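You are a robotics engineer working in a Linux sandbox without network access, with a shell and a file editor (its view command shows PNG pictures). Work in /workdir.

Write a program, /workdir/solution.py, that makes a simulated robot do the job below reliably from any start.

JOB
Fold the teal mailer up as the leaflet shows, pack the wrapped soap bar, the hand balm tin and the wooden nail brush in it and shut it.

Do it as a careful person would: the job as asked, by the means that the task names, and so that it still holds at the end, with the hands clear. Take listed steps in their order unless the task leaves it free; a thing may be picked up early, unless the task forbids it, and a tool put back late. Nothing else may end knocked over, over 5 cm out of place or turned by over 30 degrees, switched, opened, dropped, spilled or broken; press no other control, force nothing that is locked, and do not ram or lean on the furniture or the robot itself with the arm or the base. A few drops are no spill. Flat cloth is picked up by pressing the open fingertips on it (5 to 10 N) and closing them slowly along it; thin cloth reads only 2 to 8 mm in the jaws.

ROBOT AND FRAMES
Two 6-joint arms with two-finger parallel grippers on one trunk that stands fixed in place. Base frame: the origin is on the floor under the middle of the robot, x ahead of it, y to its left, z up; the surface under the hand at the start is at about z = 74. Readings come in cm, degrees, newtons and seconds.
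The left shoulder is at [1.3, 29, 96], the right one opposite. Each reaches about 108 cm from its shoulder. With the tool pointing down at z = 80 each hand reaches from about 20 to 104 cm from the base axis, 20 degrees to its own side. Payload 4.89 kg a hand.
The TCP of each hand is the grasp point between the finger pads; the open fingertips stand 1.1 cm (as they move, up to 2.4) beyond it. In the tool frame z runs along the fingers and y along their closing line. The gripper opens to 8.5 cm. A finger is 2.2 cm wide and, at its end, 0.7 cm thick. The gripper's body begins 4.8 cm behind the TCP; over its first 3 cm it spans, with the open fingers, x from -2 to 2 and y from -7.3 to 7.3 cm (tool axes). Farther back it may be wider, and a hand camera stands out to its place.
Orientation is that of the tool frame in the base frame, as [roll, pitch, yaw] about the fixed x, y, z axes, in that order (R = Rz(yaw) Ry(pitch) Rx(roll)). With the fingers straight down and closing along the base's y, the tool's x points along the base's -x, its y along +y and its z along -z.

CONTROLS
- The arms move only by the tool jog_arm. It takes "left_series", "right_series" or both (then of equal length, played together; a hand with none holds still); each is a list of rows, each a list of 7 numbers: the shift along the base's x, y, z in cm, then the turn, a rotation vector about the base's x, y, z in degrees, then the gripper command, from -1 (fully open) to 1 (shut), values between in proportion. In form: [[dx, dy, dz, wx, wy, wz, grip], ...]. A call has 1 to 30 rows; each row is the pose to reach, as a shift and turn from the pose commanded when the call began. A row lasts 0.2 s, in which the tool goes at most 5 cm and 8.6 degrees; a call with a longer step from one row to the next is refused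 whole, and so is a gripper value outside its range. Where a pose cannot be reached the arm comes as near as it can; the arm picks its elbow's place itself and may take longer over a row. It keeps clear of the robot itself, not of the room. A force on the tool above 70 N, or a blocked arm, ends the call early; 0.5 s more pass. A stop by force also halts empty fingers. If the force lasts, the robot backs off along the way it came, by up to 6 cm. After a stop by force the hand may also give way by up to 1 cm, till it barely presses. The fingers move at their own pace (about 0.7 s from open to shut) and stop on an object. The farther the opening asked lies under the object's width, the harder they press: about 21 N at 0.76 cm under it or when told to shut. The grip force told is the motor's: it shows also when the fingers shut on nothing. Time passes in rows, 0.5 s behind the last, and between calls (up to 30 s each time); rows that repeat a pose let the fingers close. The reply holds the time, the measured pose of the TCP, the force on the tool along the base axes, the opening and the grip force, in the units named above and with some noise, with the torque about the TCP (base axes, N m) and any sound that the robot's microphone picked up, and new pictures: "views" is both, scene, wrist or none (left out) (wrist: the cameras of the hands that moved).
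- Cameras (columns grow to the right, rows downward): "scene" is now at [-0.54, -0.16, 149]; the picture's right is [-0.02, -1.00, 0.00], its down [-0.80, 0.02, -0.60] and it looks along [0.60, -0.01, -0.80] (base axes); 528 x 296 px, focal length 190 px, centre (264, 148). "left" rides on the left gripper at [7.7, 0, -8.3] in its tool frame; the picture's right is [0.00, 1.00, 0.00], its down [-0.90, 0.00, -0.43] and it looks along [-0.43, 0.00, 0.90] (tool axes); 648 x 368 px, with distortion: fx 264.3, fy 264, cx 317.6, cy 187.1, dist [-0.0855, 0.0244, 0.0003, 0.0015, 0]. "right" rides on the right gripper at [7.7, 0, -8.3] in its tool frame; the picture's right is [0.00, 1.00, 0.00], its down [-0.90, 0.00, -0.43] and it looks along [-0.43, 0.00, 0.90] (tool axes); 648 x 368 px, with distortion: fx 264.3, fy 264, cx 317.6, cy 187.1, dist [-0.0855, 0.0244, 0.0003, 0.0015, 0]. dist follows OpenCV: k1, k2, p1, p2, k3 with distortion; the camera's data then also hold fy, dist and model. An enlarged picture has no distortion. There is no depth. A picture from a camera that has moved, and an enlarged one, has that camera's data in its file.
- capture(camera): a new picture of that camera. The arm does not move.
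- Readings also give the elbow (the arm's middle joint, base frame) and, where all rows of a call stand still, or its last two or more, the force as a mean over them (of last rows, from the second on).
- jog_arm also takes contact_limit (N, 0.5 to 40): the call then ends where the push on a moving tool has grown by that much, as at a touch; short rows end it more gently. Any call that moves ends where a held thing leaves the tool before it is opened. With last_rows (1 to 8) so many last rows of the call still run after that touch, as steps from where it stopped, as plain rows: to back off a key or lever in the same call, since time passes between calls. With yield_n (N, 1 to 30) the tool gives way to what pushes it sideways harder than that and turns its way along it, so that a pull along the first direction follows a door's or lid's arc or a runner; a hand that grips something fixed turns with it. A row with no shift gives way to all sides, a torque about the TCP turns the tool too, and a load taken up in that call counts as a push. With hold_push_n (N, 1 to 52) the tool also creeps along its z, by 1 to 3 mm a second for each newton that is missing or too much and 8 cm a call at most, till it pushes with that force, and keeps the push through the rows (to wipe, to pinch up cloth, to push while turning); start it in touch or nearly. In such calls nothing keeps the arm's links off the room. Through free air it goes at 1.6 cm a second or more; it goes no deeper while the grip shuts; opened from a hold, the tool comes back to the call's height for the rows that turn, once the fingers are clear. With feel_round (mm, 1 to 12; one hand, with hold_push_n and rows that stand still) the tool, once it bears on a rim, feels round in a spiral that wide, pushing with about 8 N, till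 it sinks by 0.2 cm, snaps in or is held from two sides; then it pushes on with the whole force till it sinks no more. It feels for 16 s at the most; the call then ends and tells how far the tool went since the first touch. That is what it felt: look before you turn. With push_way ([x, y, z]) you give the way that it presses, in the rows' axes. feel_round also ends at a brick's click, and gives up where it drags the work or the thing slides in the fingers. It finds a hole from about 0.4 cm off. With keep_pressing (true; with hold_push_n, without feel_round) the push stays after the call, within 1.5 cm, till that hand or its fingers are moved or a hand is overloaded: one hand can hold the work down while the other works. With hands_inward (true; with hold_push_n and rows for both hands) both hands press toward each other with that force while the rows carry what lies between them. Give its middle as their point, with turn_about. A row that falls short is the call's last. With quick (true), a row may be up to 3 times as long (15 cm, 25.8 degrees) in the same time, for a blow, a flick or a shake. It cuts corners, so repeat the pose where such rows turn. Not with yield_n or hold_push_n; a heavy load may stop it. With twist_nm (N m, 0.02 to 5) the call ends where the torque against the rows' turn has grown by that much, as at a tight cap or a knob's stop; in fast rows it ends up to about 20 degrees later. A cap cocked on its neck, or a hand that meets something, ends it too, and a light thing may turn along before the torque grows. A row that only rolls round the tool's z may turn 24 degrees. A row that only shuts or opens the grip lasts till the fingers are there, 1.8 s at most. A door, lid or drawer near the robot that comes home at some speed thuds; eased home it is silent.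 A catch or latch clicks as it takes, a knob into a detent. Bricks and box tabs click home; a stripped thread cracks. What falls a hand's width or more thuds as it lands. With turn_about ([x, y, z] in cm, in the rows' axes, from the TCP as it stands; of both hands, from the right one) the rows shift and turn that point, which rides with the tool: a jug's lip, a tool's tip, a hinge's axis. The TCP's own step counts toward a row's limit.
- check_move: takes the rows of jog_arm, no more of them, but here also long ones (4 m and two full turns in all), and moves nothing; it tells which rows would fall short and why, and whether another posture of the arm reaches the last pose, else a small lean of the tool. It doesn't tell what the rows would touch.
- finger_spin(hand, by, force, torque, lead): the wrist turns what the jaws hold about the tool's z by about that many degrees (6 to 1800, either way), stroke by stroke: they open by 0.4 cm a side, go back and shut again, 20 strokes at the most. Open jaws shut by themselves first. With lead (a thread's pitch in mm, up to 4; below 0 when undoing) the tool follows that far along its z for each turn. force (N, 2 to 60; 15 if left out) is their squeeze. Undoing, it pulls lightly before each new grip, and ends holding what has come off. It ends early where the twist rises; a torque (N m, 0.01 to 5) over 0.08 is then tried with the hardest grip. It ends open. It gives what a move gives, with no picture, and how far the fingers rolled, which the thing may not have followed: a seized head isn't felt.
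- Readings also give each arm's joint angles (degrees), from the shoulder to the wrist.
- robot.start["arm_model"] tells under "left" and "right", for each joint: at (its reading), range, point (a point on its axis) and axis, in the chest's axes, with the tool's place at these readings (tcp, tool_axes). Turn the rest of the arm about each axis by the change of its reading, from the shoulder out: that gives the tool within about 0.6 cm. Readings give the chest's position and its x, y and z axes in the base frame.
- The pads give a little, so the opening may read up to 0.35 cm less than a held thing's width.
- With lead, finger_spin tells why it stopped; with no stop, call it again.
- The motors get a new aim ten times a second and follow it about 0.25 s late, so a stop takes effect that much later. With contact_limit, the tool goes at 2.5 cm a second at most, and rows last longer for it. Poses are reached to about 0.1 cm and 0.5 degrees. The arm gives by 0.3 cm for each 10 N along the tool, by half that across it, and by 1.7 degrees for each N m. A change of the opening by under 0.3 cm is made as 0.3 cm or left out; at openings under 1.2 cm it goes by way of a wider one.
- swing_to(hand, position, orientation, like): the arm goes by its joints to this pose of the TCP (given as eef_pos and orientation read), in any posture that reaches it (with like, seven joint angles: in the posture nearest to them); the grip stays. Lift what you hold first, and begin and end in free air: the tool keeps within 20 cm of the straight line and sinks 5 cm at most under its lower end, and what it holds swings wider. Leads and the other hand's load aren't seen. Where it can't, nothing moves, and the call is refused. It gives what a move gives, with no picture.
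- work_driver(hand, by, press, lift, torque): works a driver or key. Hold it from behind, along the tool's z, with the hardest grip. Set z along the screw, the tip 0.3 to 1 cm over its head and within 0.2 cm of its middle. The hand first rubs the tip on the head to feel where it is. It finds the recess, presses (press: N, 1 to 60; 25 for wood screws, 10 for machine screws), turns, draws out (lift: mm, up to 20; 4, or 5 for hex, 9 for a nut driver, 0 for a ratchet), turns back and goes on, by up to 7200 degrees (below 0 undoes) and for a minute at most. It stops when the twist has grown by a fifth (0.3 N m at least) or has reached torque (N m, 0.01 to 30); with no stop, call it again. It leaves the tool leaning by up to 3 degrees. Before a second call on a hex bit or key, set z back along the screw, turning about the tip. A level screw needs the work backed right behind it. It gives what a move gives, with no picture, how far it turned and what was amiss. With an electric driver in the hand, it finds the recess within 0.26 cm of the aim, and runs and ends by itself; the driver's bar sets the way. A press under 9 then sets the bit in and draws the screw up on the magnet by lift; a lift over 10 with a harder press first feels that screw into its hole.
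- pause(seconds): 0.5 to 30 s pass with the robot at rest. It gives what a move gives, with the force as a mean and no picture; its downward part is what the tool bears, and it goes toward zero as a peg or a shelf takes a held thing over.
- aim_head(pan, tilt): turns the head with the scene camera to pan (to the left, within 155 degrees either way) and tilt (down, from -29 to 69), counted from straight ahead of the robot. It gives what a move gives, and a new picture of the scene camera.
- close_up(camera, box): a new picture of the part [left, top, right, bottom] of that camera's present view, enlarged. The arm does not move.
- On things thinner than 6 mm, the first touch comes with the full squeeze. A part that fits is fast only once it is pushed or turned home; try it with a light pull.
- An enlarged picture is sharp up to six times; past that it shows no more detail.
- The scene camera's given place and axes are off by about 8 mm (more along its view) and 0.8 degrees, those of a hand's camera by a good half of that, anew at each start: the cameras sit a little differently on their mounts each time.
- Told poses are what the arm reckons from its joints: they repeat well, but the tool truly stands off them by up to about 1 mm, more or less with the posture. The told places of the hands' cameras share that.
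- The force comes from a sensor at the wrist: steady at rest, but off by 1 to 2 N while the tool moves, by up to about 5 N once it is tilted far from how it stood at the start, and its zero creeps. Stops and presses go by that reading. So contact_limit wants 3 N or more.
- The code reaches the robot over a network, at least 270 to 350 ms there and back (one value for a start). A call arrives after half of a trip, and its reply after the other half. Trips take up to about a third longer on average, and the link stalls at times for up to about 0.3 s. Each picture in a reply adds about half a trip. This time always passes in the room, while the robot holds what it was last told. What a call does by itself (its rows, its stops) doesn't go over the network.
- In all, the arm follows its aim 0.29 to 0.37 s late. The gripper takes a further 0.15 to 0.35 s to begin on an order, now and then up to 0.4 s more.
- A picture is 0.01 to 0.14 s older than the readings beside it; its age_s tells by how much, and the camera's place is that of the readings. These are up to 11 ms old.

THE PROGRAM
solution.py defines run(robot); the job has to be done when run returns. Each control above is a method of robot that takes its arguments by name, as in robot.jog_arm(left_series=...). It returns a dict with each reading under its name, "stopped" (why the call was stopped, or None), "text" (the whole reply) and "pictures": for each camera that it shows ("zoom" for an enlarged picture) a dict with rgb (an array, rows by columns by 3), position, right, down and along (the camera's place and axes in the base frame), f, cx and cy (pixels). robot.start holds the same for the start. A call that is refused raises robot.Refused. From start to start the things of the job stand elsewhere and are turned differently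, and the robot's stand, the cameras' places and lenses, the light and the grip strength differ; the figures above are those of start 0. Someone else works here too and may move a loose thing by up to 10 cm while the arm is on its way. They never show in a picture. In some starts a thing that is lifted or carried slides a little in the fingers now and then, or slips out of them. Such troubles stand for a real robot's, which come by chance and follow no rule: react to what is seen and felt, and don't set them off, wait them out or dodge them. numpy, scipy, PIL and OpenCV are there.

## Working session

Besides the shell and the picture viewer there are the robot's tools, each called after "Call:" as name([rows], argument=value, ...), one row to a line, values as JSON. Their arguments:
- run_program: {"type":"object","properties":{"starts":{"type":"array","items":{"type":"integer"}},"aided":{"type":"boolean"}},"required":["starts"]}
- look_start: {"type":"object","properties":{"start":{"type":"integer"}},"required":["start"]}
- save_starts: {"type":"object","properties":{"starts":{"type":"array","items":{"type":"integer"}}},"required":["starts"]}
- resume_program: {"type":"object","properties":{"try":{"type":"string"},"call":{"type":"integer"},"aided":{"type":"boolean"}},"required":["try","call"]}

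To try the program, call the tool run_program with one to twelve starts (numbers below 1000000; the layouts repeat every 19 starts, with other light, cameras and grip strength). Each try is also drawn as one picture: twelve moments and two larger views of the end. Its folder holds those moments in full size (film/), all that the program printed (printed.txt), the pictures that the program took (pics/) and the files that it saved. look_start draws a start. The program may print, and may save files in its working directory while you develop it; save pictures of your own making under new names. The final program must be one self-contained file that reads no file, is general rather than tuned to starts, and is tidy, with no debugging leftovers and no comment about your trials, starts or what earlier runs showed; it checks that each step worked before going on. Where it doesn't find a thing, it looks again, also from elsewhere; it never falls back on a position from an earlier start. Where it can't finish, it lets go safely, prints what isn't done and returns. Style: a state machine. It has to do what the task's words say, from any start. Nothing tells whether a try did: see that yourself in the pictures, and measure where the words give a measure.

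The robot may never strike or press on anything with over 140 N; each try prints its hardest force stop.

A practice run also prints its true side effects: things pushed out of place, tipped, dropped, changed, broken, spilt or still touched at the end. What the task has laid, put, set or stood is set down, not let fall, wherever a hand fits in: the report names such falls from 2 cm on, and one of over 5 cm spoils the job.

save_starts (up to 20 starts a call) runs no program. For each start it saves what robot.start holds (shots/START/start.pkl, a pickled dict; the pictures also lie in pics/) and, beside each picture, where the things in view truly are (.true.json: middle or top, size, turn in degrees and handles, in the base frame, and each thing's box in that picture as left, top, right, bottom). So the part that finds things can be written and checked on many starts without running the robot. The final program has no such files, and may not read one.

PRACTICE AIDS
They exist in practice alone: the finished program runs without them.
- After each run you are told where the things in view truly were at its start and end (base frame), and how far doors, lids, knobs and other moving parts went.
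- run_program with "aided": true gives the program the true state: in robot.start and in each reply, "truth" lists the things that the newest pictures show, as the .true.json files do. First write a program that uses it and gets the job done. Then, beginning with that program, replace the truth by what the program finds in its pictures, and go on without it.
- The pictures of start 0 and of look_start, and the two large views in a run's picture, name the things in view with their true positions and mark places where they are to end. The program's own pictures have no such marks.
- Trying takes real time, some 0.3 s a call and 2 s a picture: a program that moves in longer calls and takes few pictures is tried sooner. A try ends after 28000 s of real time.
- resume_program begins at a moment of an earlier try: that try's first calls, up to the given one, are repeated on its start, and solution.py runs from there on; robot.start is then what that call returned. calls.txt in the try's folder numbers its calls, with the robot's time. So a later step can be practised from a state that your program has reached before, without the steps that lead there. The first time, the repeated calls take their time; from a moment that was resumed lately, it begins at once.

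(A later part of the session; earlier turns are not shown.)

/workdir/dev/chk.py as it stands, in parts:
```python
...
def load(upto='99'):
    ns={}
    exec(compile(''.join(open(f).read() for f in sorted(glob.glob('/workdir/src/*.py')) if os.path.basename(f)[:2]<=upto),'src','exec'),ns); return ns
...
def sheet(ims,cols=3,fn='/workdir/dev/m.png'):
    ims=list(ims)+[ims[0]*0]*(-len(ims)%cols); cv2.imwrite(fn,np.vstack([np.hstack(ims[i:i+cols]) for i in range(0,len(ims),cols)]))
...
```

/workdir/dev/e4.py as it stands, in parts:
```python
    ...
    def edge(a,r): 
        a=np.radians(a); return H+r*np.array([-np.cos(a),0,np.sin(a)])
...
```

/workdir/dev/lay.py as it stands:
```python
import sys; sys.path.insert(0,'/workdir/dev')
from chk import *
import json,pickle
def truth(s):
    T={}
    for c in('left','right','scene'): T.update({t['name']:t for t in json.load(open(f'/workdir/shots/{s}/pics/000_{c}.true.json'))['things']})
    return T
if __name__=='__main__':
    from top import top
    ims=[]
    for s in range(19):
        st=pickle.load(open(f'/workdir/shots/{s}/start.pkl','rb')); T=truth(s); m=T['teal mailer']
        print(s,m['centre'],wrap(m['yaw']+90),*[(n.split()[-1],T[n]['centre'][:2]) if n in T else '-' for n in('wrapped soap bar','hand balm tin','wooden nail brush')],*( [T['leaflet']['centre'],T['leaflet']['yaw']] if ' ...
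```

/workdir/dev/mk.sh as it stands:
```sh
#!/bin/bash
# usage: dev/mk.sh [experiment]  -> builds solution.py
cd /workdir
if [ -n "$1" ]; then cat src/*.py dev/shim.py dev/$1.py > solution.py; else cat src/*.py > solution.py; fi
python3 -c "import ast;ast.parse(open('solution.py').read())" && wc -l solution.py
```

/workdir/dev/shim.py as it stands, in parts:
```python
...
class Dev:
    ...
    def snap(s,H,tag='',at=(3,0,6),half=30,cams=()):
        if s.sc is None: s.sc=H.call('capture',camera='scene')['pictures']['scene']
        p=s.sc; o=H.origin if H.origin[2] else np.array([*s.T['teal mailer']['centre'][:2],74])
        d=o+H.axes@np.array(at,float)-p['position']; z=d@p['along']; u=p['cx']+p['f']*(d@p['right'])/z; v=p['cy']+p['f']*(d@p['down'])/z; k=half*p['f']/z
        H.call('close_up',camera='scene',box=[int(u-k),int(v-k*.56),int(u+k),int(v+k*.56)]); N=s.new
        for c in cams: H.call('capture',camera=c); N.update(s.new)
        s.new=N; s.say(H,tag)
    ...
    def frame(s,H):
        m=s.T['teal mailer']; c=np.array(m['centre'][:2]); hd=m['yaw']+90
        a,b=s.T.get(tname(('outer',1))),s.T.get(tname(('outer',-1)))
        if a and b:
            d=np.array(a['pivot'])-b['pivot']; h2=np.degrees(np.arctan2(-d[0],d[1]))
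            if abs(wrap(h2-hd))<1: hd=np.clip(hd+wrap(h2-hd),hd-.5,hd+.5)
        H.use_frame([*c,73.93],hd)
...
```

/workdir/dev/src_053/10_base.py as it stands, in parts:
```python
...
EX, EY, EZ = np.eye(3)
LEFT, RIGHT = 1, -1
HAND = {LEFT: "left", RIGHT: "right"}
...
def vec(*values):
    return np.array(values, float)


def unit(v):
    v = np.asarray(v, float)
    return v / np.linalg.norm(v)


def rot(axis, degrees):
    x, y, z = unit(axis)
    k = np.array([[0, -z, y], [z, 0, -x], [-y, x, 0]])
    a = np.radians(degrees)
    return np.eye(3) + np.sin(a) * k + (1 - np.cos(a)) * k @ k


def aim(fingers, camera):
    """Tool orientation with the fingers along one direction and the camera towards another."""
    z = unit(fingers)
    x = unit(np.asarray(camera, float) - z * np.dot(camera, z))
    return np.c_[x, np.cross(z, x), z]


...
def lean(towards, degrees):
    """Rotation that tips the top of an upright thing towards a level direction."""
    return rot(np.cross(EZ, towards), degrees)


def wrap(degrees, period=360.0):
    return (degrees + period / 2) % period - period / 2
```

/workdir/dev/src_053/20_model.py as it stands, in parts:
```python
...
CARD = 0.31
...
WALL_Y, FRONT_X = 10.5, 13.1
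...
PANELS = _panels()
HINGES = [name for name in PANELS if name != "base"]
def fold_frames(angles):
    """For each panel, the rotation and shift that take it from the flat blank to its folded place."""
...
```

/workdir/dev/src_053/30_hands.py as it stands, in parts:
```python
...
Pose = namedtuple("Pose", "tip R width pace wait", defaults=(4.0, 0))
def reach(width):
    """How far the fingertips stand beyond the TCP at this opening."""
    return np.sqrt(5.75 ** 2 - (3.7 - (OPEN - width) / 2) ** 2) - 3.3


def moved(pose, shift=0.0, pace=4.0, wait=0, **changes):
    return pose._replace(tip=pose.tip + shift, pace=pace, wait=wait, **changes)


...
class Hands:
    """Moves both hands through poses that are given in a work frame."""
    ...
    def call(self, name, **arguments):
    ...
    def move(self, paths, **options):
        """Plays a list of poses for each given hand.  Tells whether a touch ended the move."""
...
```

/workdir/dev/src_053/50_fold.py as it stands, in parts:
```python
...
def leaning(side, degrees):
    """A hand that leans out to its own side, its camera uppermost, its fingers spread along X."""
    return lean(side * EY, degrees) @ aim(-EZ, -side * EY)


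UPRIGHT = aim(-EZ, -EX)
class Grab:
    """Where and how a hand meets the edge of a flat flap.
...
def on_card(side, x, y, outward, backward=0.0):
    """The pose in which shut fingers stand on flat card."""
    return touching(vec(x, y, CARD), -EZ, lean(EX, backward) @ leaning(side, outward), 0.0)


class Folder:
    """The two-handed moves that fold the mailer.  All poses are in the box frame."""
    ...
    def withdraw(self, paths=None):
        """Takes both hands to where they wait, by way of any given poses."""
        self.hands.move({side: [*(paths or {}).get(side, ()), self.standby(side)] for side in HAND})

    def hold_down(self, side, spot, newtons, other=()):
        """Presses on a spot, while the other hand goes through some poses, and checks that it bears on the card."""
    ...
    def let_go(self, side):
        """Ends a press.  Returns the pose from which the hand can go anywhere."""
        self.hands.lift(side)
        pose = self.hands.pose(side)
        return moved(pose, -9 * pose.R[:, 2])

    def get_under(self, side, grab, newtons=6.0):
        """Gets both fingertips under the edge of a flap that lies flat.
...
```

```bash
cd /workdir
cat >> dev/shim.py <<'E'
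import pickle
def lookpose(side): return Pose(vec(0,side*19,33),lean(side*EY,6)@aim(-EZ,side*EY),0.0)
def record(D,H,tag,paths=None):
    r=None
    H.move(paths or {s:[lookpose(s)._replace(wait=1)] for s in HAND})
    V={c:H.call('capture',camera=c)['pictures'][c] for c in('left','right')}
    D.snap(H,tag,at=(5,0,6),half=36); V['zoom']=D.r['pictures']['zoom']
    pickle.dump((V,dict(D.T)),open(f'obs_{D.n:03d}_{tag}.pkl','wb'))
E
cat > dev/x1.py <<'E'
def run(robot):
    global DBG
    D=Dev(robot); H=Hands(D); D.frame(H); F=Folder(H)
    DBG=lambda tag='',**k: None
    record(D,H,'flat')
    record(D,H,'flat90',{s:[Pose(vec(2,s*19,33),UPRIGHT,0.0,4,1)] for s in HAND})
    record(D,H,'flat180',{s:[Pose(vec(2,s*17,33),leaning(s,10),0.0,4,1)] for s in HAND})
    F.withdraw()
    hands=H
    grab = Grab(vec(-FRONT_X, -3.6, 0), EX, EY, UPRIGHT, 6.6, 1.1, 0.6, 38)
    F.hold_down(RIGHT, on_card(RIGHT, 2.5, -1, 20, 25), 36, [moved(grab.hover, 10 * EZ), moved(grab.hover, wait=1)])
    under = F.get_under(LEFT, grab, 10.0)
    arc = F.arc("front", -11.7, 0, [{"front": a} for a in np.linspace(45, 135, 8)], under.R, under.width)
    hands.move({LEFT: arc}); D.snap(H,'135',cams=['left'])
    for a in (142,149,156):
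        more=F.arc("front", -11.7, 0, [{"front": a}], under.R, under.width,0.3)
        hands.move({LEFT:[more[0]._replace(wait=4)]}); D.snap(H,str(a),cams=['left'])
    back = arc[::-1][:7]
    hands.move({LEFT: back + [moved(back[-1], vec(-2, 0, 8))]})
    F.withdraw({RIGHT: [F.let_go(RIGHT)]})
    record(D,H,'front')
E
dev/mk.sh x1
```

```text
711 solution.py
```

Call:
run_program(starts=[12], aided=true)

```text
start 12: the program ran to its end; ended at 71 s after 39 calls; force stops 0; side effects: none; picture: runs/054_start12/film.png
truly, at the start (base frame, cm): teal mailer middle [53.2, 3.0, 74.1], turned -87.0 degrees; wrapped soap bar middle [43.5, 34.6, 75.0], turned -22.0 degrees; teal mailer inside top [53.6, 3.0, 74.3], turned -87.0 degrees; hand balm tin middle [64.5, -27.9, 74.9], turned 95.0 degrees; wooden nail brush middle [45.6, -28.2, 75.0], turned -145.0 degrees; teal mailer left inner wall middle [52.1, 24.2, 74.1], turned to 0.0 degrees (shut 90.0, open 0.0); teal mailer left wall top middle [52.2, 20.7, 74.1], turned to 0.0 degrees (shut 90.0, open 0.0); teal mailer left back ear middle [62.2, 17.0, 74.1], turned to 0.0 degrees (shut 90.0, open 0.0); teal mailer left outer wall middle [52.4, 17.1, 74.1], turned to 0.0 degrees (shut 90.0, open 0.0); teal mailer left lid wing middle [72.3, 16.2, 74.1], turned to 0.0 degrees (shut 90.0, open 0.0); teal mailer left front ear middle [42.7, 16.0, 74.1], turned to -0.0 degrees (shut 90.0, open 0.0); teal mailer right inner wall middle [54.3, -18.2, 74.1], turned to 0.0 degrees (shut 90.0, open 0.0); leaflet middle [87.0, -32.5, 87.3], turned -94.0 degrees; teal mailer right wall top middle [54.1, -14.7, 74.1], turned to 0.0 degrees (shut 90.0, open 0.0); teal mailer back wall middle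 [63.1, 3.5, 74.1], turned to -0.0 degrees (shut 90.0, open 0.0); teal mailer right outer wall middle [53.9, -11.1, 74.1], turned to 0.0 degrees (shut 90.0, open 0.0)
truly, at the end (base frame, cm): teal mailer middle [53.4, 3.0, 74.2], turned -87.0 degrees; wrapped soap bar middle [43.5, 34.6, 75.0], turned -22.0 degrees; teal mailer inside top [53.8, 3.1, 74.3], turned -87.0 degrees; hand balm tin middle [64.5, -27.9, 74.9], turned 95.0 degrees; wooden nail brush middle [45.6, -28.2, 75.0], turned -145.0 degrees; teal mailer left front ear middle [45.3, 16.1, 77.2], turned to -13.5 degrees (shut 90.0, open 0.0); teal mailer right front ear middle [46.5, -10.7, 77.2], turned to -13.5 degrees (shut 90.0, open 0.0); teal mailer right wall top middle [54.2, -14.6, 74.2], turned to 0.0 degrees (shut 90.0, open 0.0); teal mailer left wall top middle [52.6, 20.7, 74.2], turned to -0.0 degrees (shut 90.0, open 0.0); teal mailer right inner wall middle [54.4, -18.2, 74.2], turned to 0.0 degrees (shut 90.0, open 0.0); teal mailer left inner wall middle [52.5, 24.2, 74.2], turned to 0.0 degrees (shut 90.0, open 0.0); teal mailer right outer wall middle [54.1, -11.0, 74.2], turned to 0.0 degrees (shut 90.0, open 0.0); teal mailer left outer wall middle [52.8, 17.1, 74.2], turned to 0.0 degrees (shut 90.0, open 0.0); teal mailer right back ear middle [63.8, -10.0, 74.2], turned to 0.1 degrees (shut 90.0, open 0.0); teal mailer left back ear middle [62.6, 17.0, 74.2], turned to 0.0 degrees (shut 90.0, open 0.0); teal mailer front wall middle [46.6, 2.7, 77.4], turned to 87.0 degrees (shut 90.0, open 0.0)
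truly, parts that move: teal mailer left inner wall turns from 90 (shut) to 0 (open) degrees: 0 at the start, 0 to 0 on the way, 0 at the end; teal mailer left wall top turns from 90 (shut) to 0 (open) degrees: 0 at the start, 0 to 0 on the way, -0 at the end; teal mailer left back ear turns from 90 (shut) to 0 (open) degrees: 0 at the start, 0 to 0 on the way, 0 at the end; teal mailer left outer wall turns from 90 (shut) to 0 (open) degrees: 0 at the start, 0 to 0 on the way, 0 at the end; teal mailer left lid wing turns from 90 (shut) to 0 (open) degrees: 0 at the start, 0 to 0 on the way, 0 at the end; teal mailer left front ear turns from 90 (shut) to 0 (open) degrees: -0 at the start, -32.2 to -0 on the way, -13.5 at the end; teal mailer right inner wall turns from 90 (shut) to 0 (open) degrees: 0 at the start, 0 to 0 on the way, 0 at the end; teal mailer right wall top turns from 90 (shut) to 0 (open) degrees: 0 at the start, 0 to 0 on the way, 0 at the end
[4 t=4] flat L(-0.0 19.0 33.0) F(0 0 -0) w0.0 R(-0.0 -19.0 32.9) F(0 -0 0) w0.0        [53.2, 3.0, 74.1] -87.0 0
[8 t=9] flat90 L(2.0 19.0 33.0) F(-0 -0 0) w0.0 R(2.0 -19.0 33.0) F(0 0 1) w0.0        [53.2, 3.0, 74.1] -87.0 0
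[12 t=14] flat180 L(2.0 17.0 33.0) F(0 0 -0) w0.0 R(2.0 -17.0 33.0) F(-0 -0 -1) w0.0        [53.2, 3.0, 74.1] -87.0 0
      hold -0.18957019545980547 [-7.03 -5.92 25.77]
      edge felt at [ 0.16 -0.05  0.06] [-7.73  0.72  2.94] [-7.52 -6.45 34.7 ]
[22 t=41] 135 L(-3.8 0.0 3.3) F(-6 -0 5) w6.6 R(2.7 -0.0 0.6) F(-1 -6 35) w0.0       front=132 [53.7, 3.0, 74.1] -87.0 0
[25 t=45] 142 L(-2.7 -0.0 3.5) F(-8 -1 5) w6.6 R(2.7 -0.0 0.6) F(-1 -6 34) w0.0       front=139 fearL=-8 fearR=-8 [53.7, 3.0, 74.1] -87.0 0
[28 t=49] 149 L(-1.6 -0.0 3.8) F(-12 -1 8) w6.6 R(2.8 -0.0 0.6) F(1 -7 35) w0.0       front=144 fearL=-19 fearR=-19 [53.7, 3.0, 74.1] -87.0 0
[31 t=53] 156 L(-1.3 -0.0 3.5) F(-13 -1 13) w6.7 R(2.8 -0.0 0.6) F(2 -7 35) w0.0       front=148 fearL=-32 fearR=-32 [53.7, 3.0, 74.1] -87.0 0
      # 32 STOP stopped in row 3 (left hand): the held thing left the tool; 
[39 t=69] front L(-0.0 19.1 33.1) F(0 0 -0) w0.0 R(-0.0 -18.9 33.0) F(0 -1 0) w0.0       front=87 fearL=-14 fearR=-14 [53.4, 3.0, 74.2] -87.0 0
```

```bash
cd /workdir; python3 - <<'E'
import pickle,glob,numpy as np,cv2
rows=[]
for f in sorted(glob.glob('runs/054_start12/obs_*.pkl')):
    V,T=pickle.load(open(f,'rb')); print(f,{k:(v if k!='rgb' else v.shape) for k,v in V['zoom'].items() if k in('rgb','f','cx','cy','along')})
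    rows.append(np.hstack([cv2.resize(V[c]['rgb'],(648,368)) for c in('left','right','zoom')]))
cv2.imwrite('dev/m.png',np.vstack(rows)[...,::-1])
E
```

```text
runs/054_start12/obs_004_flat.pkl {'along': array([ 0.5859,  0.0446, -0.8091]), 'f': 658.8, 'cx': 250.8, 'cy': 202.2, 'rgb': (296, 528, 3)}
runs/054_start12/obs_008_flat90.pkl {'along': array([ 0.5859,  0.0446, -0.8091]), 'f': 658.8, 'cx': 250.8, 'cy': 202.2, 'rgb': (296, 528, 3)}
runs/054_start12/obs_012_flat180.pkl {'along': array([ 0.5859,  0.0446, -0.8091]), 'f': 658.8, 'cx': 250.8, 'cy': 202.2, 'rgb': (296, 528, 3)}
runs/054_start12/obs_039_front.pkl {'along': array([ 0.5859,  0.0446, -0.8091]), 'f': 658.8, 'cx': 250.8, 'cy': 202.2, 'rgb': (296, 528, 3)}
```

View /workdir/dev/m.png

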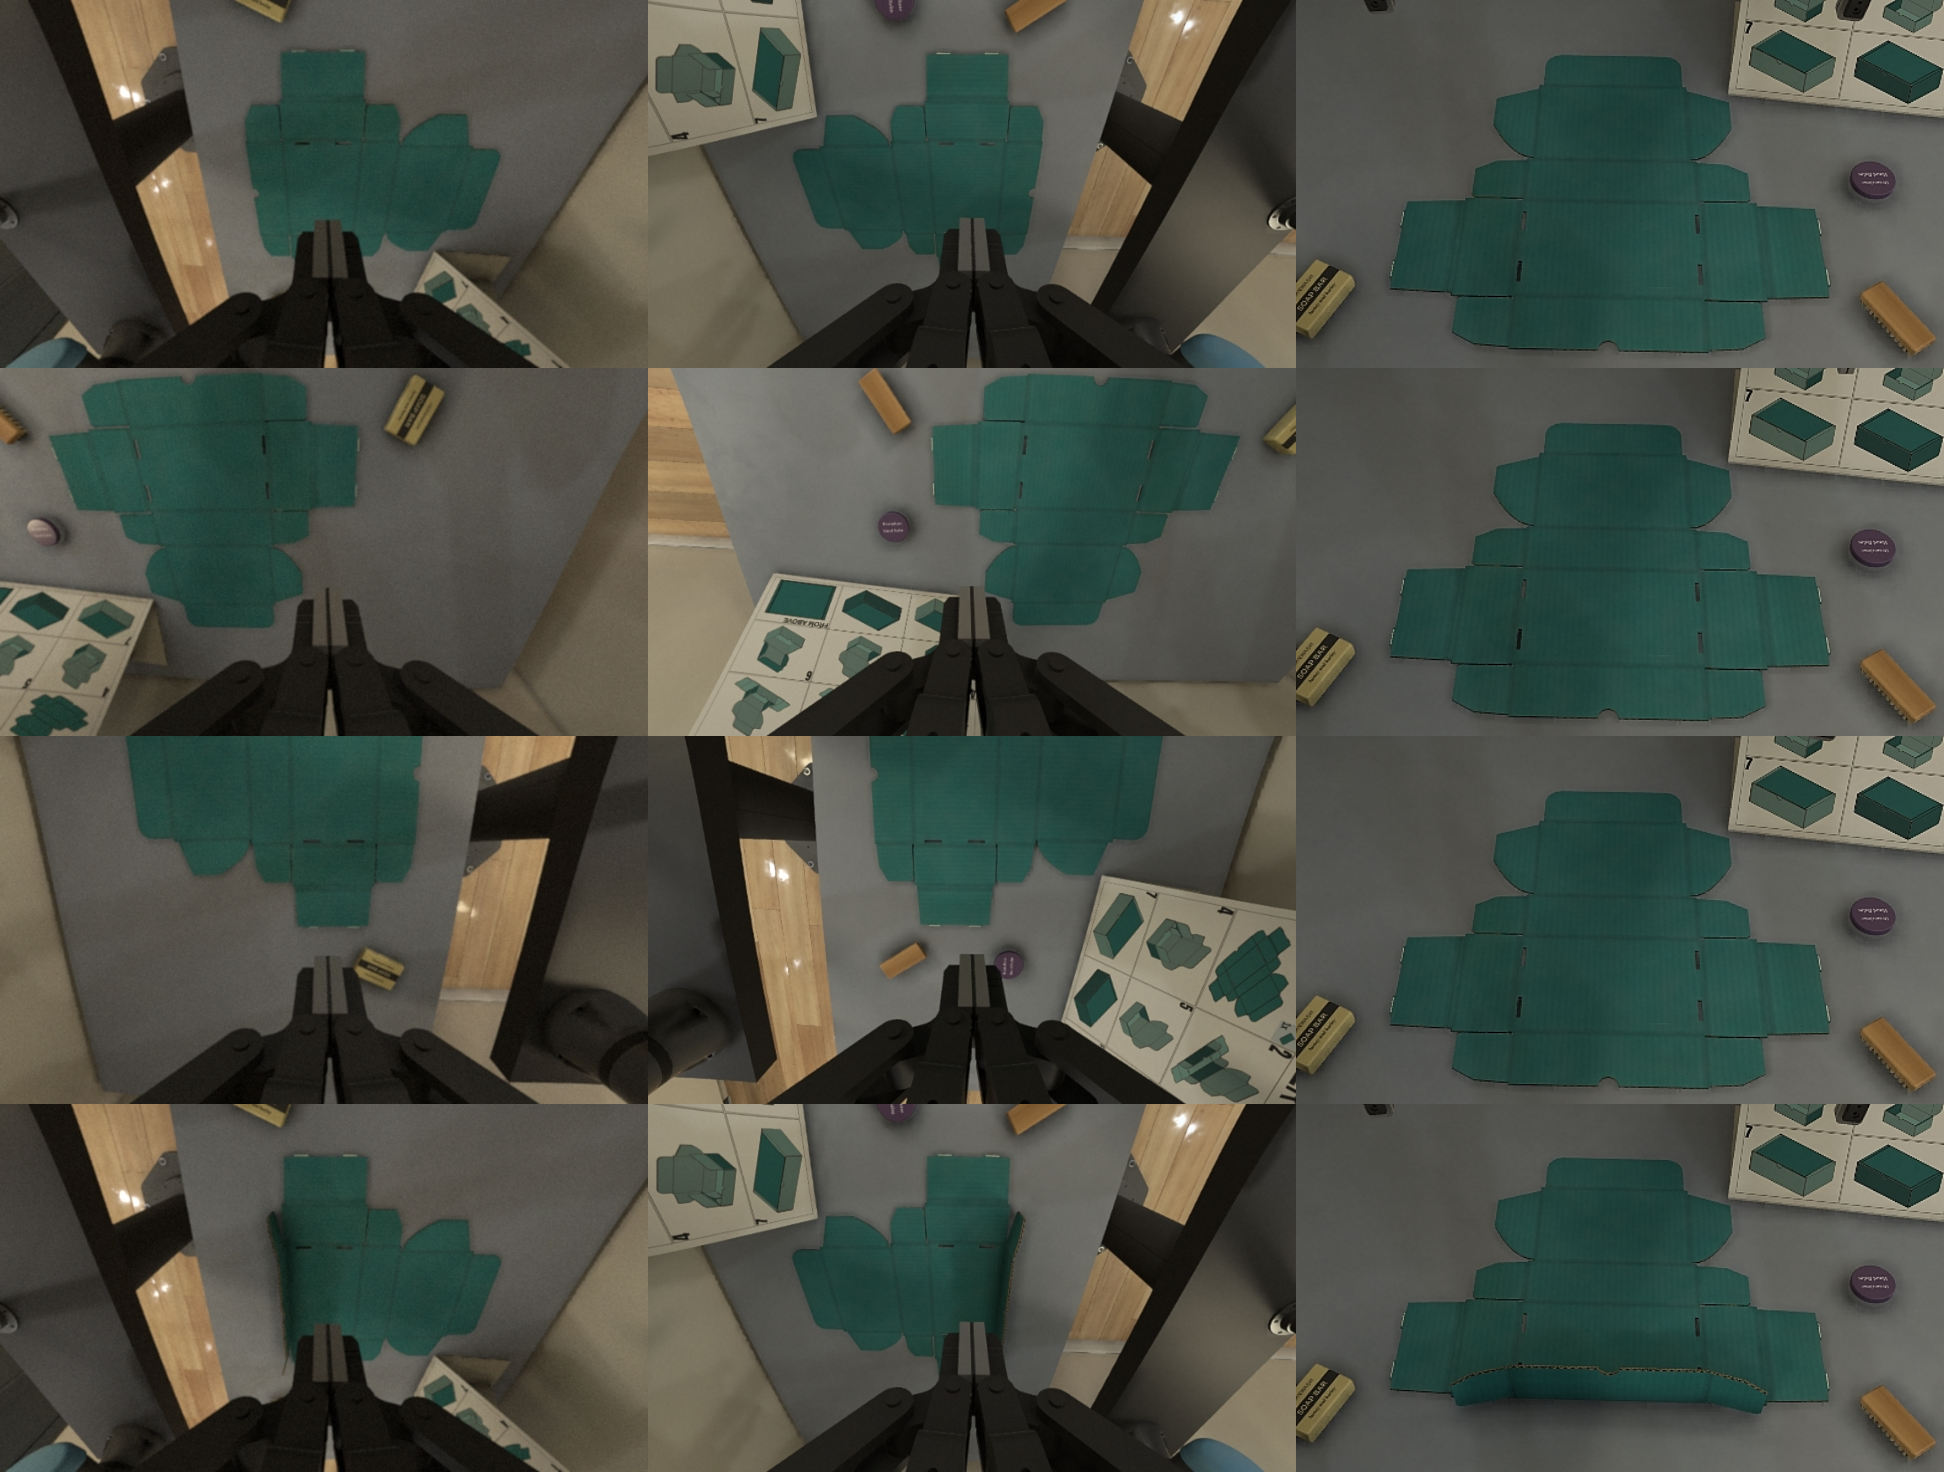

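```bash
cd /workdir; cat > dev/stat.py <<'E'
from lay import *
def proj(p,P):
    d=np.atleast_2d(P)-p['position']; Q=np.c_[d@p['right'],d@p['down'],d@p['along']]
    K=np.array([[p['f'],0,p['cx']-.5],[0,p.get('fy',p['f']),p['cy']-.5],[0,0,1]])
    return cv2.projectPoints(Q,np.zeros(3),np.zeros(3),K,np.array(p.get('dist',np.zeros(5))))[0][:,0]
for s in range(19):
    st=pickle.load(open(f'/workdir/shots/{s}/start.pkl','rb')); T=truth(s); m=T['teal mailer']; R=rot(EZ,m['yaw']+90); line=f'{s:2d}'
    for c in('scene','left','right'):
        p=st['pictures'][c]; im=cv2.GaussianBlur(p['rgb'].astype('f'),(0,0),.7)
        def samp(P):
            uv=np.round(proj(p,P)).astype(int); k=(uv>=0).all(1)&(uv[:,0]<im.shape[1])&(uv[:,1]<(im.shape[0] if c=='scene' else 215)); return im[uv[k,1],uv[k,0]]
        G=np.array([(x,y,0) for x in np.arange(-9,22,1.) for y in np.arange(-6,7,1.)])@R.T+m['centre']
        A=np.array([(7+33*np.cos(a),33*np.sin(a),0) for a in np.linspace(0,6.28,100)])@R.T+m['centre']
        t=samp(G); g=np.median(samp(A),0)
        line+=f' | {c[0]} {g.astype(int)}'
        if len(t)>30:
            t=t/g; q=(t[:,1]-t[:,0])/(t[:,1]+t[:,0]+.1); line+=f' t{np.percentile(q,3):.2f}/{np.median(q):.2f} b{np.median(t[:,2]/t[:,1]):.2f} v{np.median(t[:,1]):.2f}'
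        if c!='scene':
            for n in('wrapped soap bar','hand balm tin','wooden nail brush'):
                if n in T:
                    v=samp(np.array(T[n]['centre'])+[(x,y,1) for x in np.linspace(-1.5,1.5,7) for y in np.linspace(-1.5,1.5,7)])
                    if len(v)>40:
                        v=v/g; v=v[np.argsort(v[:,0]-v[:,1]*(n[0]=='h'))[-15:]].mean(0); line+=f' {n.split()[-1]}{np.round(v,2)}'
    print(line)
E
mv dev/stat.py dev/colours.py; cd dev; python3 colours.py
```

```text
 0 | s [82 78 70] t0.30/0.32 b0.95 v0.94 | l [88 91 88] t0.28/0.31 b0.94 v0.87 bar[1.55 1.37 0.89] | r [98 99 94] t0.28/0.31 b0.93 v0.77 tin[0.69 0.52 0.68] brush[1.29 0.97 0.6 ]
 1 | s [87 89 84] t0.30/0.32 b0.96 v0.87 | l [107 114 112] t0.28/0.31 b0.95 v0.81 bar[1.51 1.35 0.9 ] | r [112 110 103] t0.29/0.33 b0.95 v0.71 tin[0.64 0.48 0.66] brush[1.28 0.98 0.6 ]
 2 | s [73 71 68] t0.31/0.33 b0.94 v0.85 | l [90 91 89] t0.28/0.32 b0.93 v0.74 bar[1.38 1.22 0.78] | r [92 91 87] t0.29/0.32 b0.95 v0.72 tin[0.64 0.47 0.63]
 3 | s [76 69 62] t0.32/0.34 b0.97 v0.92 | l [79 75 68] t0.28/0.32 b0.96 v0.88 bar[1.46 1.3  0.87] tin[1.   0.83 0.97] brush[1.69 1.31 0.91] | r [87 75 67] t0.30/0.34 b0.93 v0.78 brush[1.38 1.07 0.63]
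 4 | s [99 94 86] t0.28/0.31 b0.96 v0.84 | l [105 106  96] t0.27/0.30 b0.96 v0.76 bar[1.33 1.19 0.83] | r [120 119 110] t0.28/0.31 b0.94 v0.65 tin[0.66 0.49 0.66] brush[1.15 0.85 0.5 ]
 5 | s [78 74 74] t0.32/0.34 b0.93 v0.86 | l [89 87 85] t0.28/0.31 b0.95 v0.87 bar[1.53 1.37 0.92] | r [91 92 94] t0.27/0.31 b0.94 v0.73 tin[0.75 0.58 0.73]
 6 | s [84 81 75] t0.29/0.32 b0.94 v0.84 | l [95 91 82] t0.28/0.31 b0.93 v0.79 bar[1.43 1.26 0.82] | r [81 77 73] t0.29/0.33 b0.92 v0.75 tin[0.74 0.56 0.72] brush[1.4  1.07 0.66]
 7 | s [78 69 59] t0.31/0.34 b0.98 v0.79 | l [104  82  57] t0.35/0.38 b1.19 v0.71 bar[1.18 1.24 1.01] tin[0.97 1.11 1.4 ] | r [95 93 80] t0.28/0.31 b1.01 v0.71 tin[0.69 0.53 0.74]
 8 | s [86 89 87] t0.29/0.32 b0.95 v0.87 | l [87 90 90] t0.28/0.32 b0.93 v0.79 bar[1.4  1.23 0.79] | r [102  98  92] t0.31/0.34 b0.95 v0.77 brush[1.32 1.05 0.65]
 9 | s [102  96  79] t0.28/0.31 b1.05 v0.85 | l [94 83 75] t0.27/0.30 b0.91 v0.85 | r [98 82 77] t0.33/0.36 b0.92 v0.88 tin[0.66 0.56 0.71] brush[1.34 1.13 0.69]
10 | s [85 83 76] t0.30/0.32 b0.96 v0.90 | l [88 88 86] t0.27/0.31 b0.93 v0.85 | r [98 95 91] t0.28/0.31 b0.93 v0.78 tin[0.64 0.48 0.63]
11 | s [73 69 60] t0.30/0.33 b0.94 v0.87 | l [108  92  73] t0.31/0.35 b1.07 v0.76 bar[1.17 1.15 0.89] | r [100  87  79] tin[0.71 0.59 0.76]
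12 | s [83 83 77] t0.29/0.32 b0.96 v0.82 | l [96 94 87] t0.28/0.31 b0.94 v0.82 | r [92 86 80] t0.31/0.35 b0.96 v0.73 tin[0.68 0.54 0.71]
13 | s [80 76 70] t0.31/0.33 b0.94 v0.89 | l [82 83 78] t0.28/0.32 b0.93 v0.85 bar[1.46 1.28 0.83] | r [80 82 78] t0.28/0.33 b0.94 v0.70 brush[1.15 0.84 0.49]
14 | s [78 75 67] t0.30/0.32 b0.94 v0.85 | l [131 121 102] t0.27/0.30 b0.99 v0.72 bar[1.3  1.17 0.84] | r [111 109 103] t0.27/0.30 b0.92 v0.67
15 | s [93 79 71] t0.35/0.38 b1.02 v0.88 | l [90 81 74] t0.28/0.31 b0.95 v0.88 bar[1.55 1.39 0.94] tin[1.24 1.06 1.2 ] | r [92 86 72] t0.30/0.34 b1.08 v0.74 tin[0.67 0.5  0.77] brush[1.3  1.   0.71]
16 | s [97 97 87] t0.29/0.31 b0.93 v0.84 | l [108 105  95] t0.28/0.31 b0.93 v0.78 | r [136 130 115] t0.28/0.30 b0.95 v0.67 tin[0.64 0.48 0.66]
17 | s [86 83 69] t0.30/0.33 b1.05 v0.84 | l [89 89 86] t0.28/0.32 b0.93 v0.84 bar[1.44 1.26 0.81] | r [92 96 93] t0.29/0.32 b0.93 v0.77 tin[0.71 0.53 0.71] brush[1.36 1.02 0.63]
18 | s [88 90 84] t0.30/0.33 b1.00 v0.87 | l [84 81 75] t0.28/0.32 b0.96 v0.96 | r [88 82 76] t0.29/0.32 b0.94 v0.84 brush[1.31 0.98 0.59]
```

```bash
cd /workdir; cat >> src/20_model.py <<'E'


class Mailer(namedtuple("Mailer", "place angles")):
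    """place: x, y and height of the box frame's origin and its heading; angles: how far each hinge is folded."""

    def frames(self):
        turn = rot(EZ, self.place[3])
        return {name: (turn @ R, turn @ t + self.place[:3]) for name, (R, t) in fold_frames(self.angles).items()}

    def to_base(self, points):
        return np.asarray(points, float) @ rot(EZ, self.place[3]).T + self.place[:3]

    def to_box(self, points):
        return (points - self.place[:3]) @ rot(EZ, self.place[3])

    def folded(self, angles):
        return Mailer(self.place, {**self.angles, **angles})


def _edge_points(name):
    """Points along a panel's outline, the outward direction at each, and whether it lies on a cut edge."""
    corners = np.array([(x, y, 0) for x, y in PANELS[name].outline])
    hinged = [panel for other, panel in PANELS.items() if panel.parent and name in (other, panel.parent)]
    points, normals = [], []
    for a, b in zip(corners, np.roll(corners, -1, 0)):
        count = int(np.ceil(np.linalg.norm(b - a) / 0.7))
        normal = unit(np.cross(b - a, EZ))
        points += [a + (b - a) * (k + 0.5) / count for k in range(count)]
        normals += [normal * np.sign(normal @ (a - corners.mean(0)))] * count
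    points = np.array(points)
    cut = np.all([np.abs((points - panel.hinge) @ panel.outward) > 0.05 for panel in hinged], 0)
    return corners, points, np.array(normals), cut


EDGES = {name: _edge_points(name) for name in PANELS}
FLAT = dict.fromkeys(HINGES, 0.0)
MIDDLE = vec(7, 0, 0)
BLANK = np.vstack([points[cut] for _, points, _, cut in EDGES.values()])
E
cat > src/40_eyes.py <<'E'


# ---------------------------------------------------------------- pictures

TEAL_EDGE = 0.13


def sample(image, pixels):
    """Values of a one-channel picture at pixels, interpolated."""
    return ndimage.map_coordinates(image, [pixels[..., 1], pixels[..., 0]], order=1, mode="nearest")


def disc(radius):
    return cv2.getStructuringElement(cv2.MORPH_ELLIPSE, (2 * radius + 1, 2 * radius + 1))


def fill(canvas, pixels, value=1):
    cv2.fillPoly(canvas, [np.round(np.clip(pixels, -4000, 4000) * 8).astype(np.int32)], value, shift=3)


def tealness(colour):
    red, green, blue = np.moveaxis(colour, -1, 0)
    return (green - red - 2 * np.maximum(blue - 1.12 * green, 0)) / (green + red + 0.1)


class View:
    """A picture without distortion, its camera, and its colours as multiples of the table's colour."""

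    def __init__(self, camera, picture, error, around):
        self.camera = camera
        self.focal = vec(picture["f"], picture.get("fy", picture["f"]))
        self.centre = vec(picture["cx"], picture["cy"]) - 0.5
        rgb = np.asarray(picture["rgb"], np.float32)
        if picture.get("dist") is not None:
            matrix = np.r_[np.c_[np.diag(self.focal), self.centre], [EZ]]
            rgb = cv2.undistort(rgb, matrix, np.asarray(picture["dist"], float))
        self.shape = rgb.shape[:2]
        self.told = np.asarray(picture["position"], float), np.c_[picture["right"], picture["down"], picture["along"]]
        self.correct(error)
        self.hidden = np.zeros(self.shape, np.uint8)
        rgb = cv2.GaussianBlur(rgb, (0, 0), 0.7)
        self.colour = rgb / self._table_colour(rgb, around)

    def correct(self, error):
        """Sets the camera off its told place by a shift (cm) and a turn (degrees) in its own axes."""
        position, axes = self.told
        self.position = position + axes @ error[:3]
        self.axes = axes @ Rotation.from_rotvec(error[3:], degrees=True).as_matrix()

    def _table_colour(self, rgb, around):
        """The commonest greyish colour on the table's level round a point."""
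        spots = around + np.mgrid[-15:26, -35:36, :1].reshape(3, -1).T
        pixels = self.pixels(spots)
        column, row = np.round(pixels[self.shows(pixels)]).astype(int).T
        colours = rgb[row, column] if len(row) > 200 else rgb[::8, ::8].reshape(-1, 3)
        colours = np.log(colours[(tealness(colours / 90) < 0.08) & (colours.max(1) > 45)] + 1)
        middle = np.median(colours, 0)
        for limit in (0.15, 0.08, 0.05):
            offset = colours - middle
            spread = np.ptp(offset, axis=1)
            middle = np.median(colours[spread <= max(limit, np.percentile(spread, 20))], 0)
        return np.exp(middle).astype(np.float32)

    def pixels(self, points):
        seen = (points - self.position) @ self.axes
        return seen[..., :2] / np.maximum(seen[..., 2:], 1.0) * self.focal + self.centre

    def shows(self, pixels, margin=2):
        inside = np.all((pixels >= margin) & (pixels <= vec(*self.shape[::-1]) - 1 - margin), -1)
        return inside & (sample(self.hidden, pixels) == 0)

    def hide_hand(self, tip, R, width):
        """Marks where the camera's own gripper covers the picture."""
        for finger in (-1, 1):
            for part in (((-0.2, -0.3), (width / 2 + 1.5, -0.3), (width / 2 + 2.3, 3.6), (-0.2, 3.6)),
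                         ((-0.2, 3.0), (width / 2 + 2.3, 3.0), (width / 2 + 3.6, 4.8), (7.6, 8.5), (-0.2, 8.5))):
                inner = width / 2 if part[0][1] < 0 else 0
                corners = [tip + R @ vec(x, finger * max(y, y + inner * (y < 0)), -back)
                           for y, back in part for x in (-1.4, 1.4 if back < 3.3 else 2.3)]
                fill(self.hidden, cv2.convexHull(self.pixels(np.array(corners)).astype(np.float32))[:, 0])

    def from_above(self, grid):
        """The colours at a grid of points, and which of them the picture shows."""
        pixels = self.pixels(grid).astype(np.float32)
        return cv2.remap(self.colour, pixels, None, cv2.INTER_LINEAR), self.shows(pixels)


def level_grid(corner, size, step):
    """Points on a level plane; rows run along x, columns along y."""
    rows, columns = np.meshgrid(np.arange(0, size[0], step), np.arange(0, size[1], step), indexing="ij")
    return corner + np.stack([rows, columns, 0 * rows], -1)


def best_match(evidence, grid, outlines, headings):
    """Where flat outlines cover the most evidence on a level grid: the share covered, the place and the heading."""
    step = grid[1, 0, 0] - grid[0, 0, 0]
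    half = int(max(np.abs(outline).max() for outline in outlines) * 1.42 / step) + 2
    best = -np.inf, None, None
    for heading in headings:
        shape = np.zeros((2 * half + 1, 2 * half + 1), np.float32)
        for outline in outlines:
            fill(shape, (outline @ rot(EZ, heading).T)[:, 1::-1] / step + half)
        share = cv2.filter2D(evidence.astype(np.float32), -1, shape / shape.sum(), borderType=cv2.BORDER_CONSTANT)
        cell = np.unravel_index(share.argmax(), share.shape)
        if share[cell] > best[0]:
            best = share[cell], grid[cell], float(heading)
    return best


# ---------------------------------------------------------------- measuring the mailer

class Silhouette:
    """What a view shows of teal card: its area, the distance to its border, and the brown cut edges on it."""

    def __init__(self, view):
        self.view = view
        teal = tealness(view.colour)
        closed = cv2.morphologyEx(teal, cv2.MORPH_CLOSE, disc(2))
        fine = cv2.resize(closed, None, fx=2, fy=2, interpolation=cv2.INTER_LINEAR) > TEAL_EDGE
        inside, outside = (cv2.distanceTransform(mask.astype(np.uint8), cv2.DIST_L2, 5) for mask in (fine, ~fine))
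        self.distance = cv2.resize(np.where(fine, 0.5 - inside, outside - 0.5) / 2, view.shape[::-1], interpolation=cv2.INTER_AREA)
        known = view.hidden == 0
        self.area = (np.clip((closed - TEAL_EDGE) / 0.06, -1, 1) * known).astype(np.float32)
        self.lines = cv2.GaussianBlur(np.clip((closed - teal - 0.05) / 0.1, 0, 1) * (closed > TEAL_EDGE) * known, (0, 0), 1.5)

    def lift(self, R, t):
        """The step from a panel's outer face to the face that the camera sees."""
        return CARD * R[:, 2] * ((self.view.position - t) @ R[:, 2] > CARD / 2)

    def draw(self, frames):
        """The mailer as this view would show it: each panel's number, the nearest on top."""
        canvas = np.zeros(self.view.shape, np.uint8)
        faces = [(number, EDGES[name][0] @ R.T + t + self.lift(R, t)) for number, (name, (R, t)) in enumerate(frames.items(), 1)]
        for number, corners in sorted(faces, key=lambda face: -np.linalg.norm(face[1].mean(0) - self.view.position)):
            fill(canvas, self.view.pixels(corners), number)
        return canvas

    def agreement(self, frames, hinge=None):
        """How well a state of the mailer explains the view, in pixels; with a hinge, its panel's cut edge counts too."""
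        canvas = self.draw(frames)
        score = cv2.mean(self.area, canvas)[0] * cv2.countNonZero(canvas)
        if hinge is not None:
            R, t = frames[hinge]
            _, points, normals, cut = EDGES[hinge]
            points = (points[cut] + CARD / 2 * EZ) @ R.T + t
            towards = self.view.position - points
            facing = np.sum(normals[cut] @ R.T * towards, 1) > 0.3 * np.linalg.norm(towards, axis=1)
            score += 25 * np.sum(sample(self.lines, self.view.pixels(points[facing])))
        return score

    def border(self, frames):
        """For each panel, those points of its outline that lie on the mailer's border in this view."""
        canvas, chosen = (self.draw(frames) > 0).astype(np.float32), {}
        for name, (R, t) in frames.items():
            _, points, normals, _ = EDGES[name]
            points = points + R.T @ self.lift(R, t)
            pixels = self.view.pixels(points @ R.T + t)
            along = self.view.pixels((points + 0.1 * np.cross(EZ, normals)) @ R.T + t) - pixels
            across = 3 * along[:, ::-1] * (1, -1) / (np.linalg.norm(along, axis=1, keepdims=True) + 1e-9)
            outward = self.view.pixels((points + 0.1 * normals) @ R.T + t) - pixels
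            across *= np.sign(np.sum(across * outward, 1, keepdims=True))
            chosen[name] = points[(sample(canvas, pixels + across) < 0.1) & (sample(canvas, pixels - across) > 0.9)
                                  & self.view.shows(pixels + across) & self.view.shows(pixels - across)]
        return chosen

    def misses(self, frames, border):
        """How far, in pixels, the border points lie outside the teal area."""
        points = np.vstack([border[name] @ R.T + t for name, (R, t) in frames.items()])
        return sample(self.distance, self.view.pixels(points))


def align(shapes, mailer, free=(), errors=None):
    """Fits the mailer's place and some of its hinges to the borders in the views.

    With errors (a dict by camera), it fits these too.  Returns the mailer and the share of its border that fits.
    """
    cameras = sorted(errors or ())

    def state(values):
        for shape in shapes if errors else ():
            errors[shape.view.camera] = values[3 + len(free):].reshape(-1, 6)[cameras.index(shape.view.camera)].copy()
            shape.view.correct(errors[shape.view.camera])
        return Mailer(mailer.place + np.insert(values[:3], 2, 0), mailer.angles).folded(
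            {name: mailer.angles[name] + change for name, change in zip(free, values[3:])})

    def residuals(values, borders, scale):
        frames = state(values).frames()
        misses = np.concatenate([shape.misses(frames, border) for shape, border in zip(shapes, borders)])
        damped = np.sign(misses) * scale * np.sqrt(np.log1p((misses / scale) ** 2))
        return np.r_[damped, values[3:3 + len(free)] / 4, values[3 + len(free):] * 1.5]

    values = np.concatenate([np.zeros(3 + len(free))] + [errors[camera] for camera in cameras])
    for scale in (6.0, 2.0, 1.0):
        frames = state(values).frames()
        borders = [shape.border(frames) for shape in shapes]
        for _ in range(5):
            now = residuals(values, borders, scale)
            slope = np.array([residuals(values + 0.03 * step, borders, scale) - now for step in np.eye(len(values))]).T / 0.03
            values = values - np.linalg.solve(slope.T @ slope + 0.01 * np.eye(len(values)), slope.T @ now)
    fitted = state(values)
    misses = np.concatenate([shape.misses(fitted.frames(), border) for shape, border in zip(shapes, borders)])
    return fitted, float(np.mean(np.abs(misses) < 2)) if len(misses) > 50 else 0.0


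def agreement(shapes, mailer, hinge=None):
    frames = mailer.frames()
    return sum(shape.agreement(frames, hinge) for shape in shapes)


def search_place(shapes, mailer, strides):
    """Shifts and turns the mailer, in ever smaller strides, for as long as it explains the views better."""
    best = agreement(shapes, mailer)
    for stride in strides:
        steps = [sign * stride * step for step in (vec(1, 0, 0, 0), vec(0, 1, 0, 0), vec(0, 0, 0, 4)) for sign in (-1, 1)]
        while True:
            trials = [Mailer(mailer.place + step, mailer.angles) for step in steps]
            scores = [agreement(shapes, trial) for trial in trials]
            if max(scores) <= best:
                break
            best, mailer = max(scores), trials[int(np.argmax(scores))]
    return mailer


def search_hinges(shapes, mailer, hinges):
    """Tries every angle for each hinge in turn; where the views cannot tell, the angle stays as it was."""
    for hinge in hinges:
        was = mailer.angles[hinge]
        angles = [was, *np.arange(-28, 116, 4.0)]
        scores = [agreement(shapes, mailer.folded({hinge: angle}), hinge) - min(2 * abs(angle - was), 60) for angle in angles]
        mailer = mailer.folded({hinge: angles[int(np.argmax(scores))]})
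    return mailer


def find_blank(view, height):
    """The flat blank anywhere in a view, or None."""
    grid = level_grid(vec(15, -90, height + CARD), (110, 180), 1.0)
    colour, shown = view.from_above(grid)
    evidence = np.where(shown, np.where(tealness(colour) > TEAL_EDGE, 1, -1), 0)
    share, spot, heading = best_match(evidence, grid, [EDGES[name][0] for name in PANELS], range(-180, 180, 4))
    return Mailer(vec(*spot[:2], height, heading), FLAT) if share > 0.55 else None
E
cat > dev/v1.py <<'E'
from lay import *
import time
A=load('49'); globals().update({k:v for k,v in A.items() if not k.startswith('__')})
def tmailer(T):
    def tn(n):
        if isinstance(n,tuple): return 'teal mailer '+HAND[n[1]]+' '+{'wing':'lid wing','outer':'outer wall','top':'wall top','inner':'inner wall'}.get(n[0],n[0])
        return 'teal mailer '+{'front':'front wall','back':'back wall','tuck':'tuck flap'}.get(n,n)
    m=T['teal mailer']; return Mailer(vec(*m['centre'][:2],73.95,wrap(m['yaw']+90)),{n:T[tn(n)]['now'] if tn(n) in T else 0 for n in HINGES})
CAMAX=np.c_[(0,1,0),unit((-.9,0,-.43)),unit((-.43,0,.9))]
def mkview(cam,p,err,around,width=0.0):
    v=View(cam,p,err,around)
    if cam!='scene':
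        R=np.c_[p['right'],p['down'],p['along']]@CAMAX.T; tcp=p['position']-R@vec(7.7,0,-8.3); v.hide_hand(tcp+R[:,2]*reach(width),R,width)
    return v
def overlay(sh,m):
    im=np.clip(sh.view.colour*110,0,255).astype(np.uint8)[...,::-1].copy(); im[sh.view.hidden>0]//=2; im[...,2]=np.maximum(im[...,2],(sh.lines*500).clip(0,255).astype(np.uint8))
    F=m.frames(); B=sh.border(F); k=1.0
    for n,(R,t) in F.items():
        P=sh.view.pixels(B[n]@R.T+t)
        for (u,v),d in zip(P,sample(sh.distance,P)): cv2.circle(im,(int(u*8),int(v*8)),6,(0,255,255) if abs(d)<1 else (0,0,255) if d>0 else (255,100,0),-1,shift=3)
    return cv2.resize(im,(648,368))
if __name__=='__main__':
    fs=sorted(glob.glob('/workdir/runs/054_start12/obs_*.pkl')); O=[pickle.load(open(f,'rb')) for f in fs]
    tm=tmailer(O[0][1]); print(tm.place)
    for use in([0],[0,1],[0,2],[0,1,2]):
        err={c:np.zeros(6) for c in('left','right','scene')}
        S=[Silhouette(mkview(c,O[i][0][c],err[c],tm.place[:3])) for i in use for c in('left','right')]+[Silhouette(mkview('scene',O[0][0]['zoom'],err['scene'],tm.place[:3]))]
        t=time.time(); m,q=align(S,Mailer(tm.place+[1,-1,0,2],FLAT),errors=err); print(use,m.place,q,time.time()-t,*err.values())
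    S2=[Silhouette(mkview(c,O[3][0][k],err[c],tm.place[:3])) for c,k in(('left','left'),('right','right'),('scene','zoom'))]
    t=time.time(); hs=['front',('front ear',1),('front ear',-1)]
    m2=search_hinges(S2,m,hs*2); print(time.time()-t,[m2.angles[h] for h in hs]); m2,q=align(S2,m2,HINGES); print(time.time()-t,m2.place,q,np.array(list(m2.angles.values())),tmailer(O[3][1]).place)
    sheet([overlay(s,m) for s in (S[0],S[1],S[-1],S[2],S[3],S[4])]+[overlay(s,m2) for s in S2])
E
cd dev; python3 v1.py
```

```text
[53.2   3.   73.95  3.  ]
[0] [54.23  4.23 73.95  2.3 ] 0.9883720930232558 0.13776326179504395 [ 1.08 -0.43  0.3   0.24 -1.14  0.49] [-0.98  1.44  0.69 -0.17 -0.26  0.3 ] [-1.54 -0.05  0.82  0.12  0.85  0.56]
[0, 1] [53.33  3.01 73.95  2.8 ] 0.9879629629629629 0.21058988571166992 [-0.47  0.6   0.98  0.42 -0.58  0.49] [-0.05  0.56  0.05  0.09 -0.15 -0.38] [-0.24  0.62  0.19  0.04  0.75  0.13]
[0, 2] [53.32  3.02 73.95  2.74] 0.9769539078156313 0.2011260986328125 [-0.67  0.74  1.13  0.75 -0.36  0.73] [ 0.28  0.9   0.26  0.65 -0.5  -0.63] [-0.29  0.63  0.18  0.04  0.77  0.19]
[0, 1, 2] [53.33  3.   73.95  2.79] 0.9727011494252874 0.27800488471984863 [-0.38  0.36  0.99  0.2  -0.66  0.51] [-0.11  0.37  0.07 -0.06 -0.09 -0.39] [-0.24  0.62  0.19  0.04  0.75  0.14]
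0.416027307510376 [np.float64(88.0), np.float64(-8.0), np.float64(-12.0)]
0.6910791397094727 [53.54  3.02 73.95  2.33] 0.9908396946564886 [ 87.43   0.97  -1.27   0.72 -13.56  -1.71  -0.3   -0.39  -0.09  -0.6  -13.7   -0.64   0.65   0.4   -1.01  -1.68] [53.4   3.   73.95  3.  ]
```

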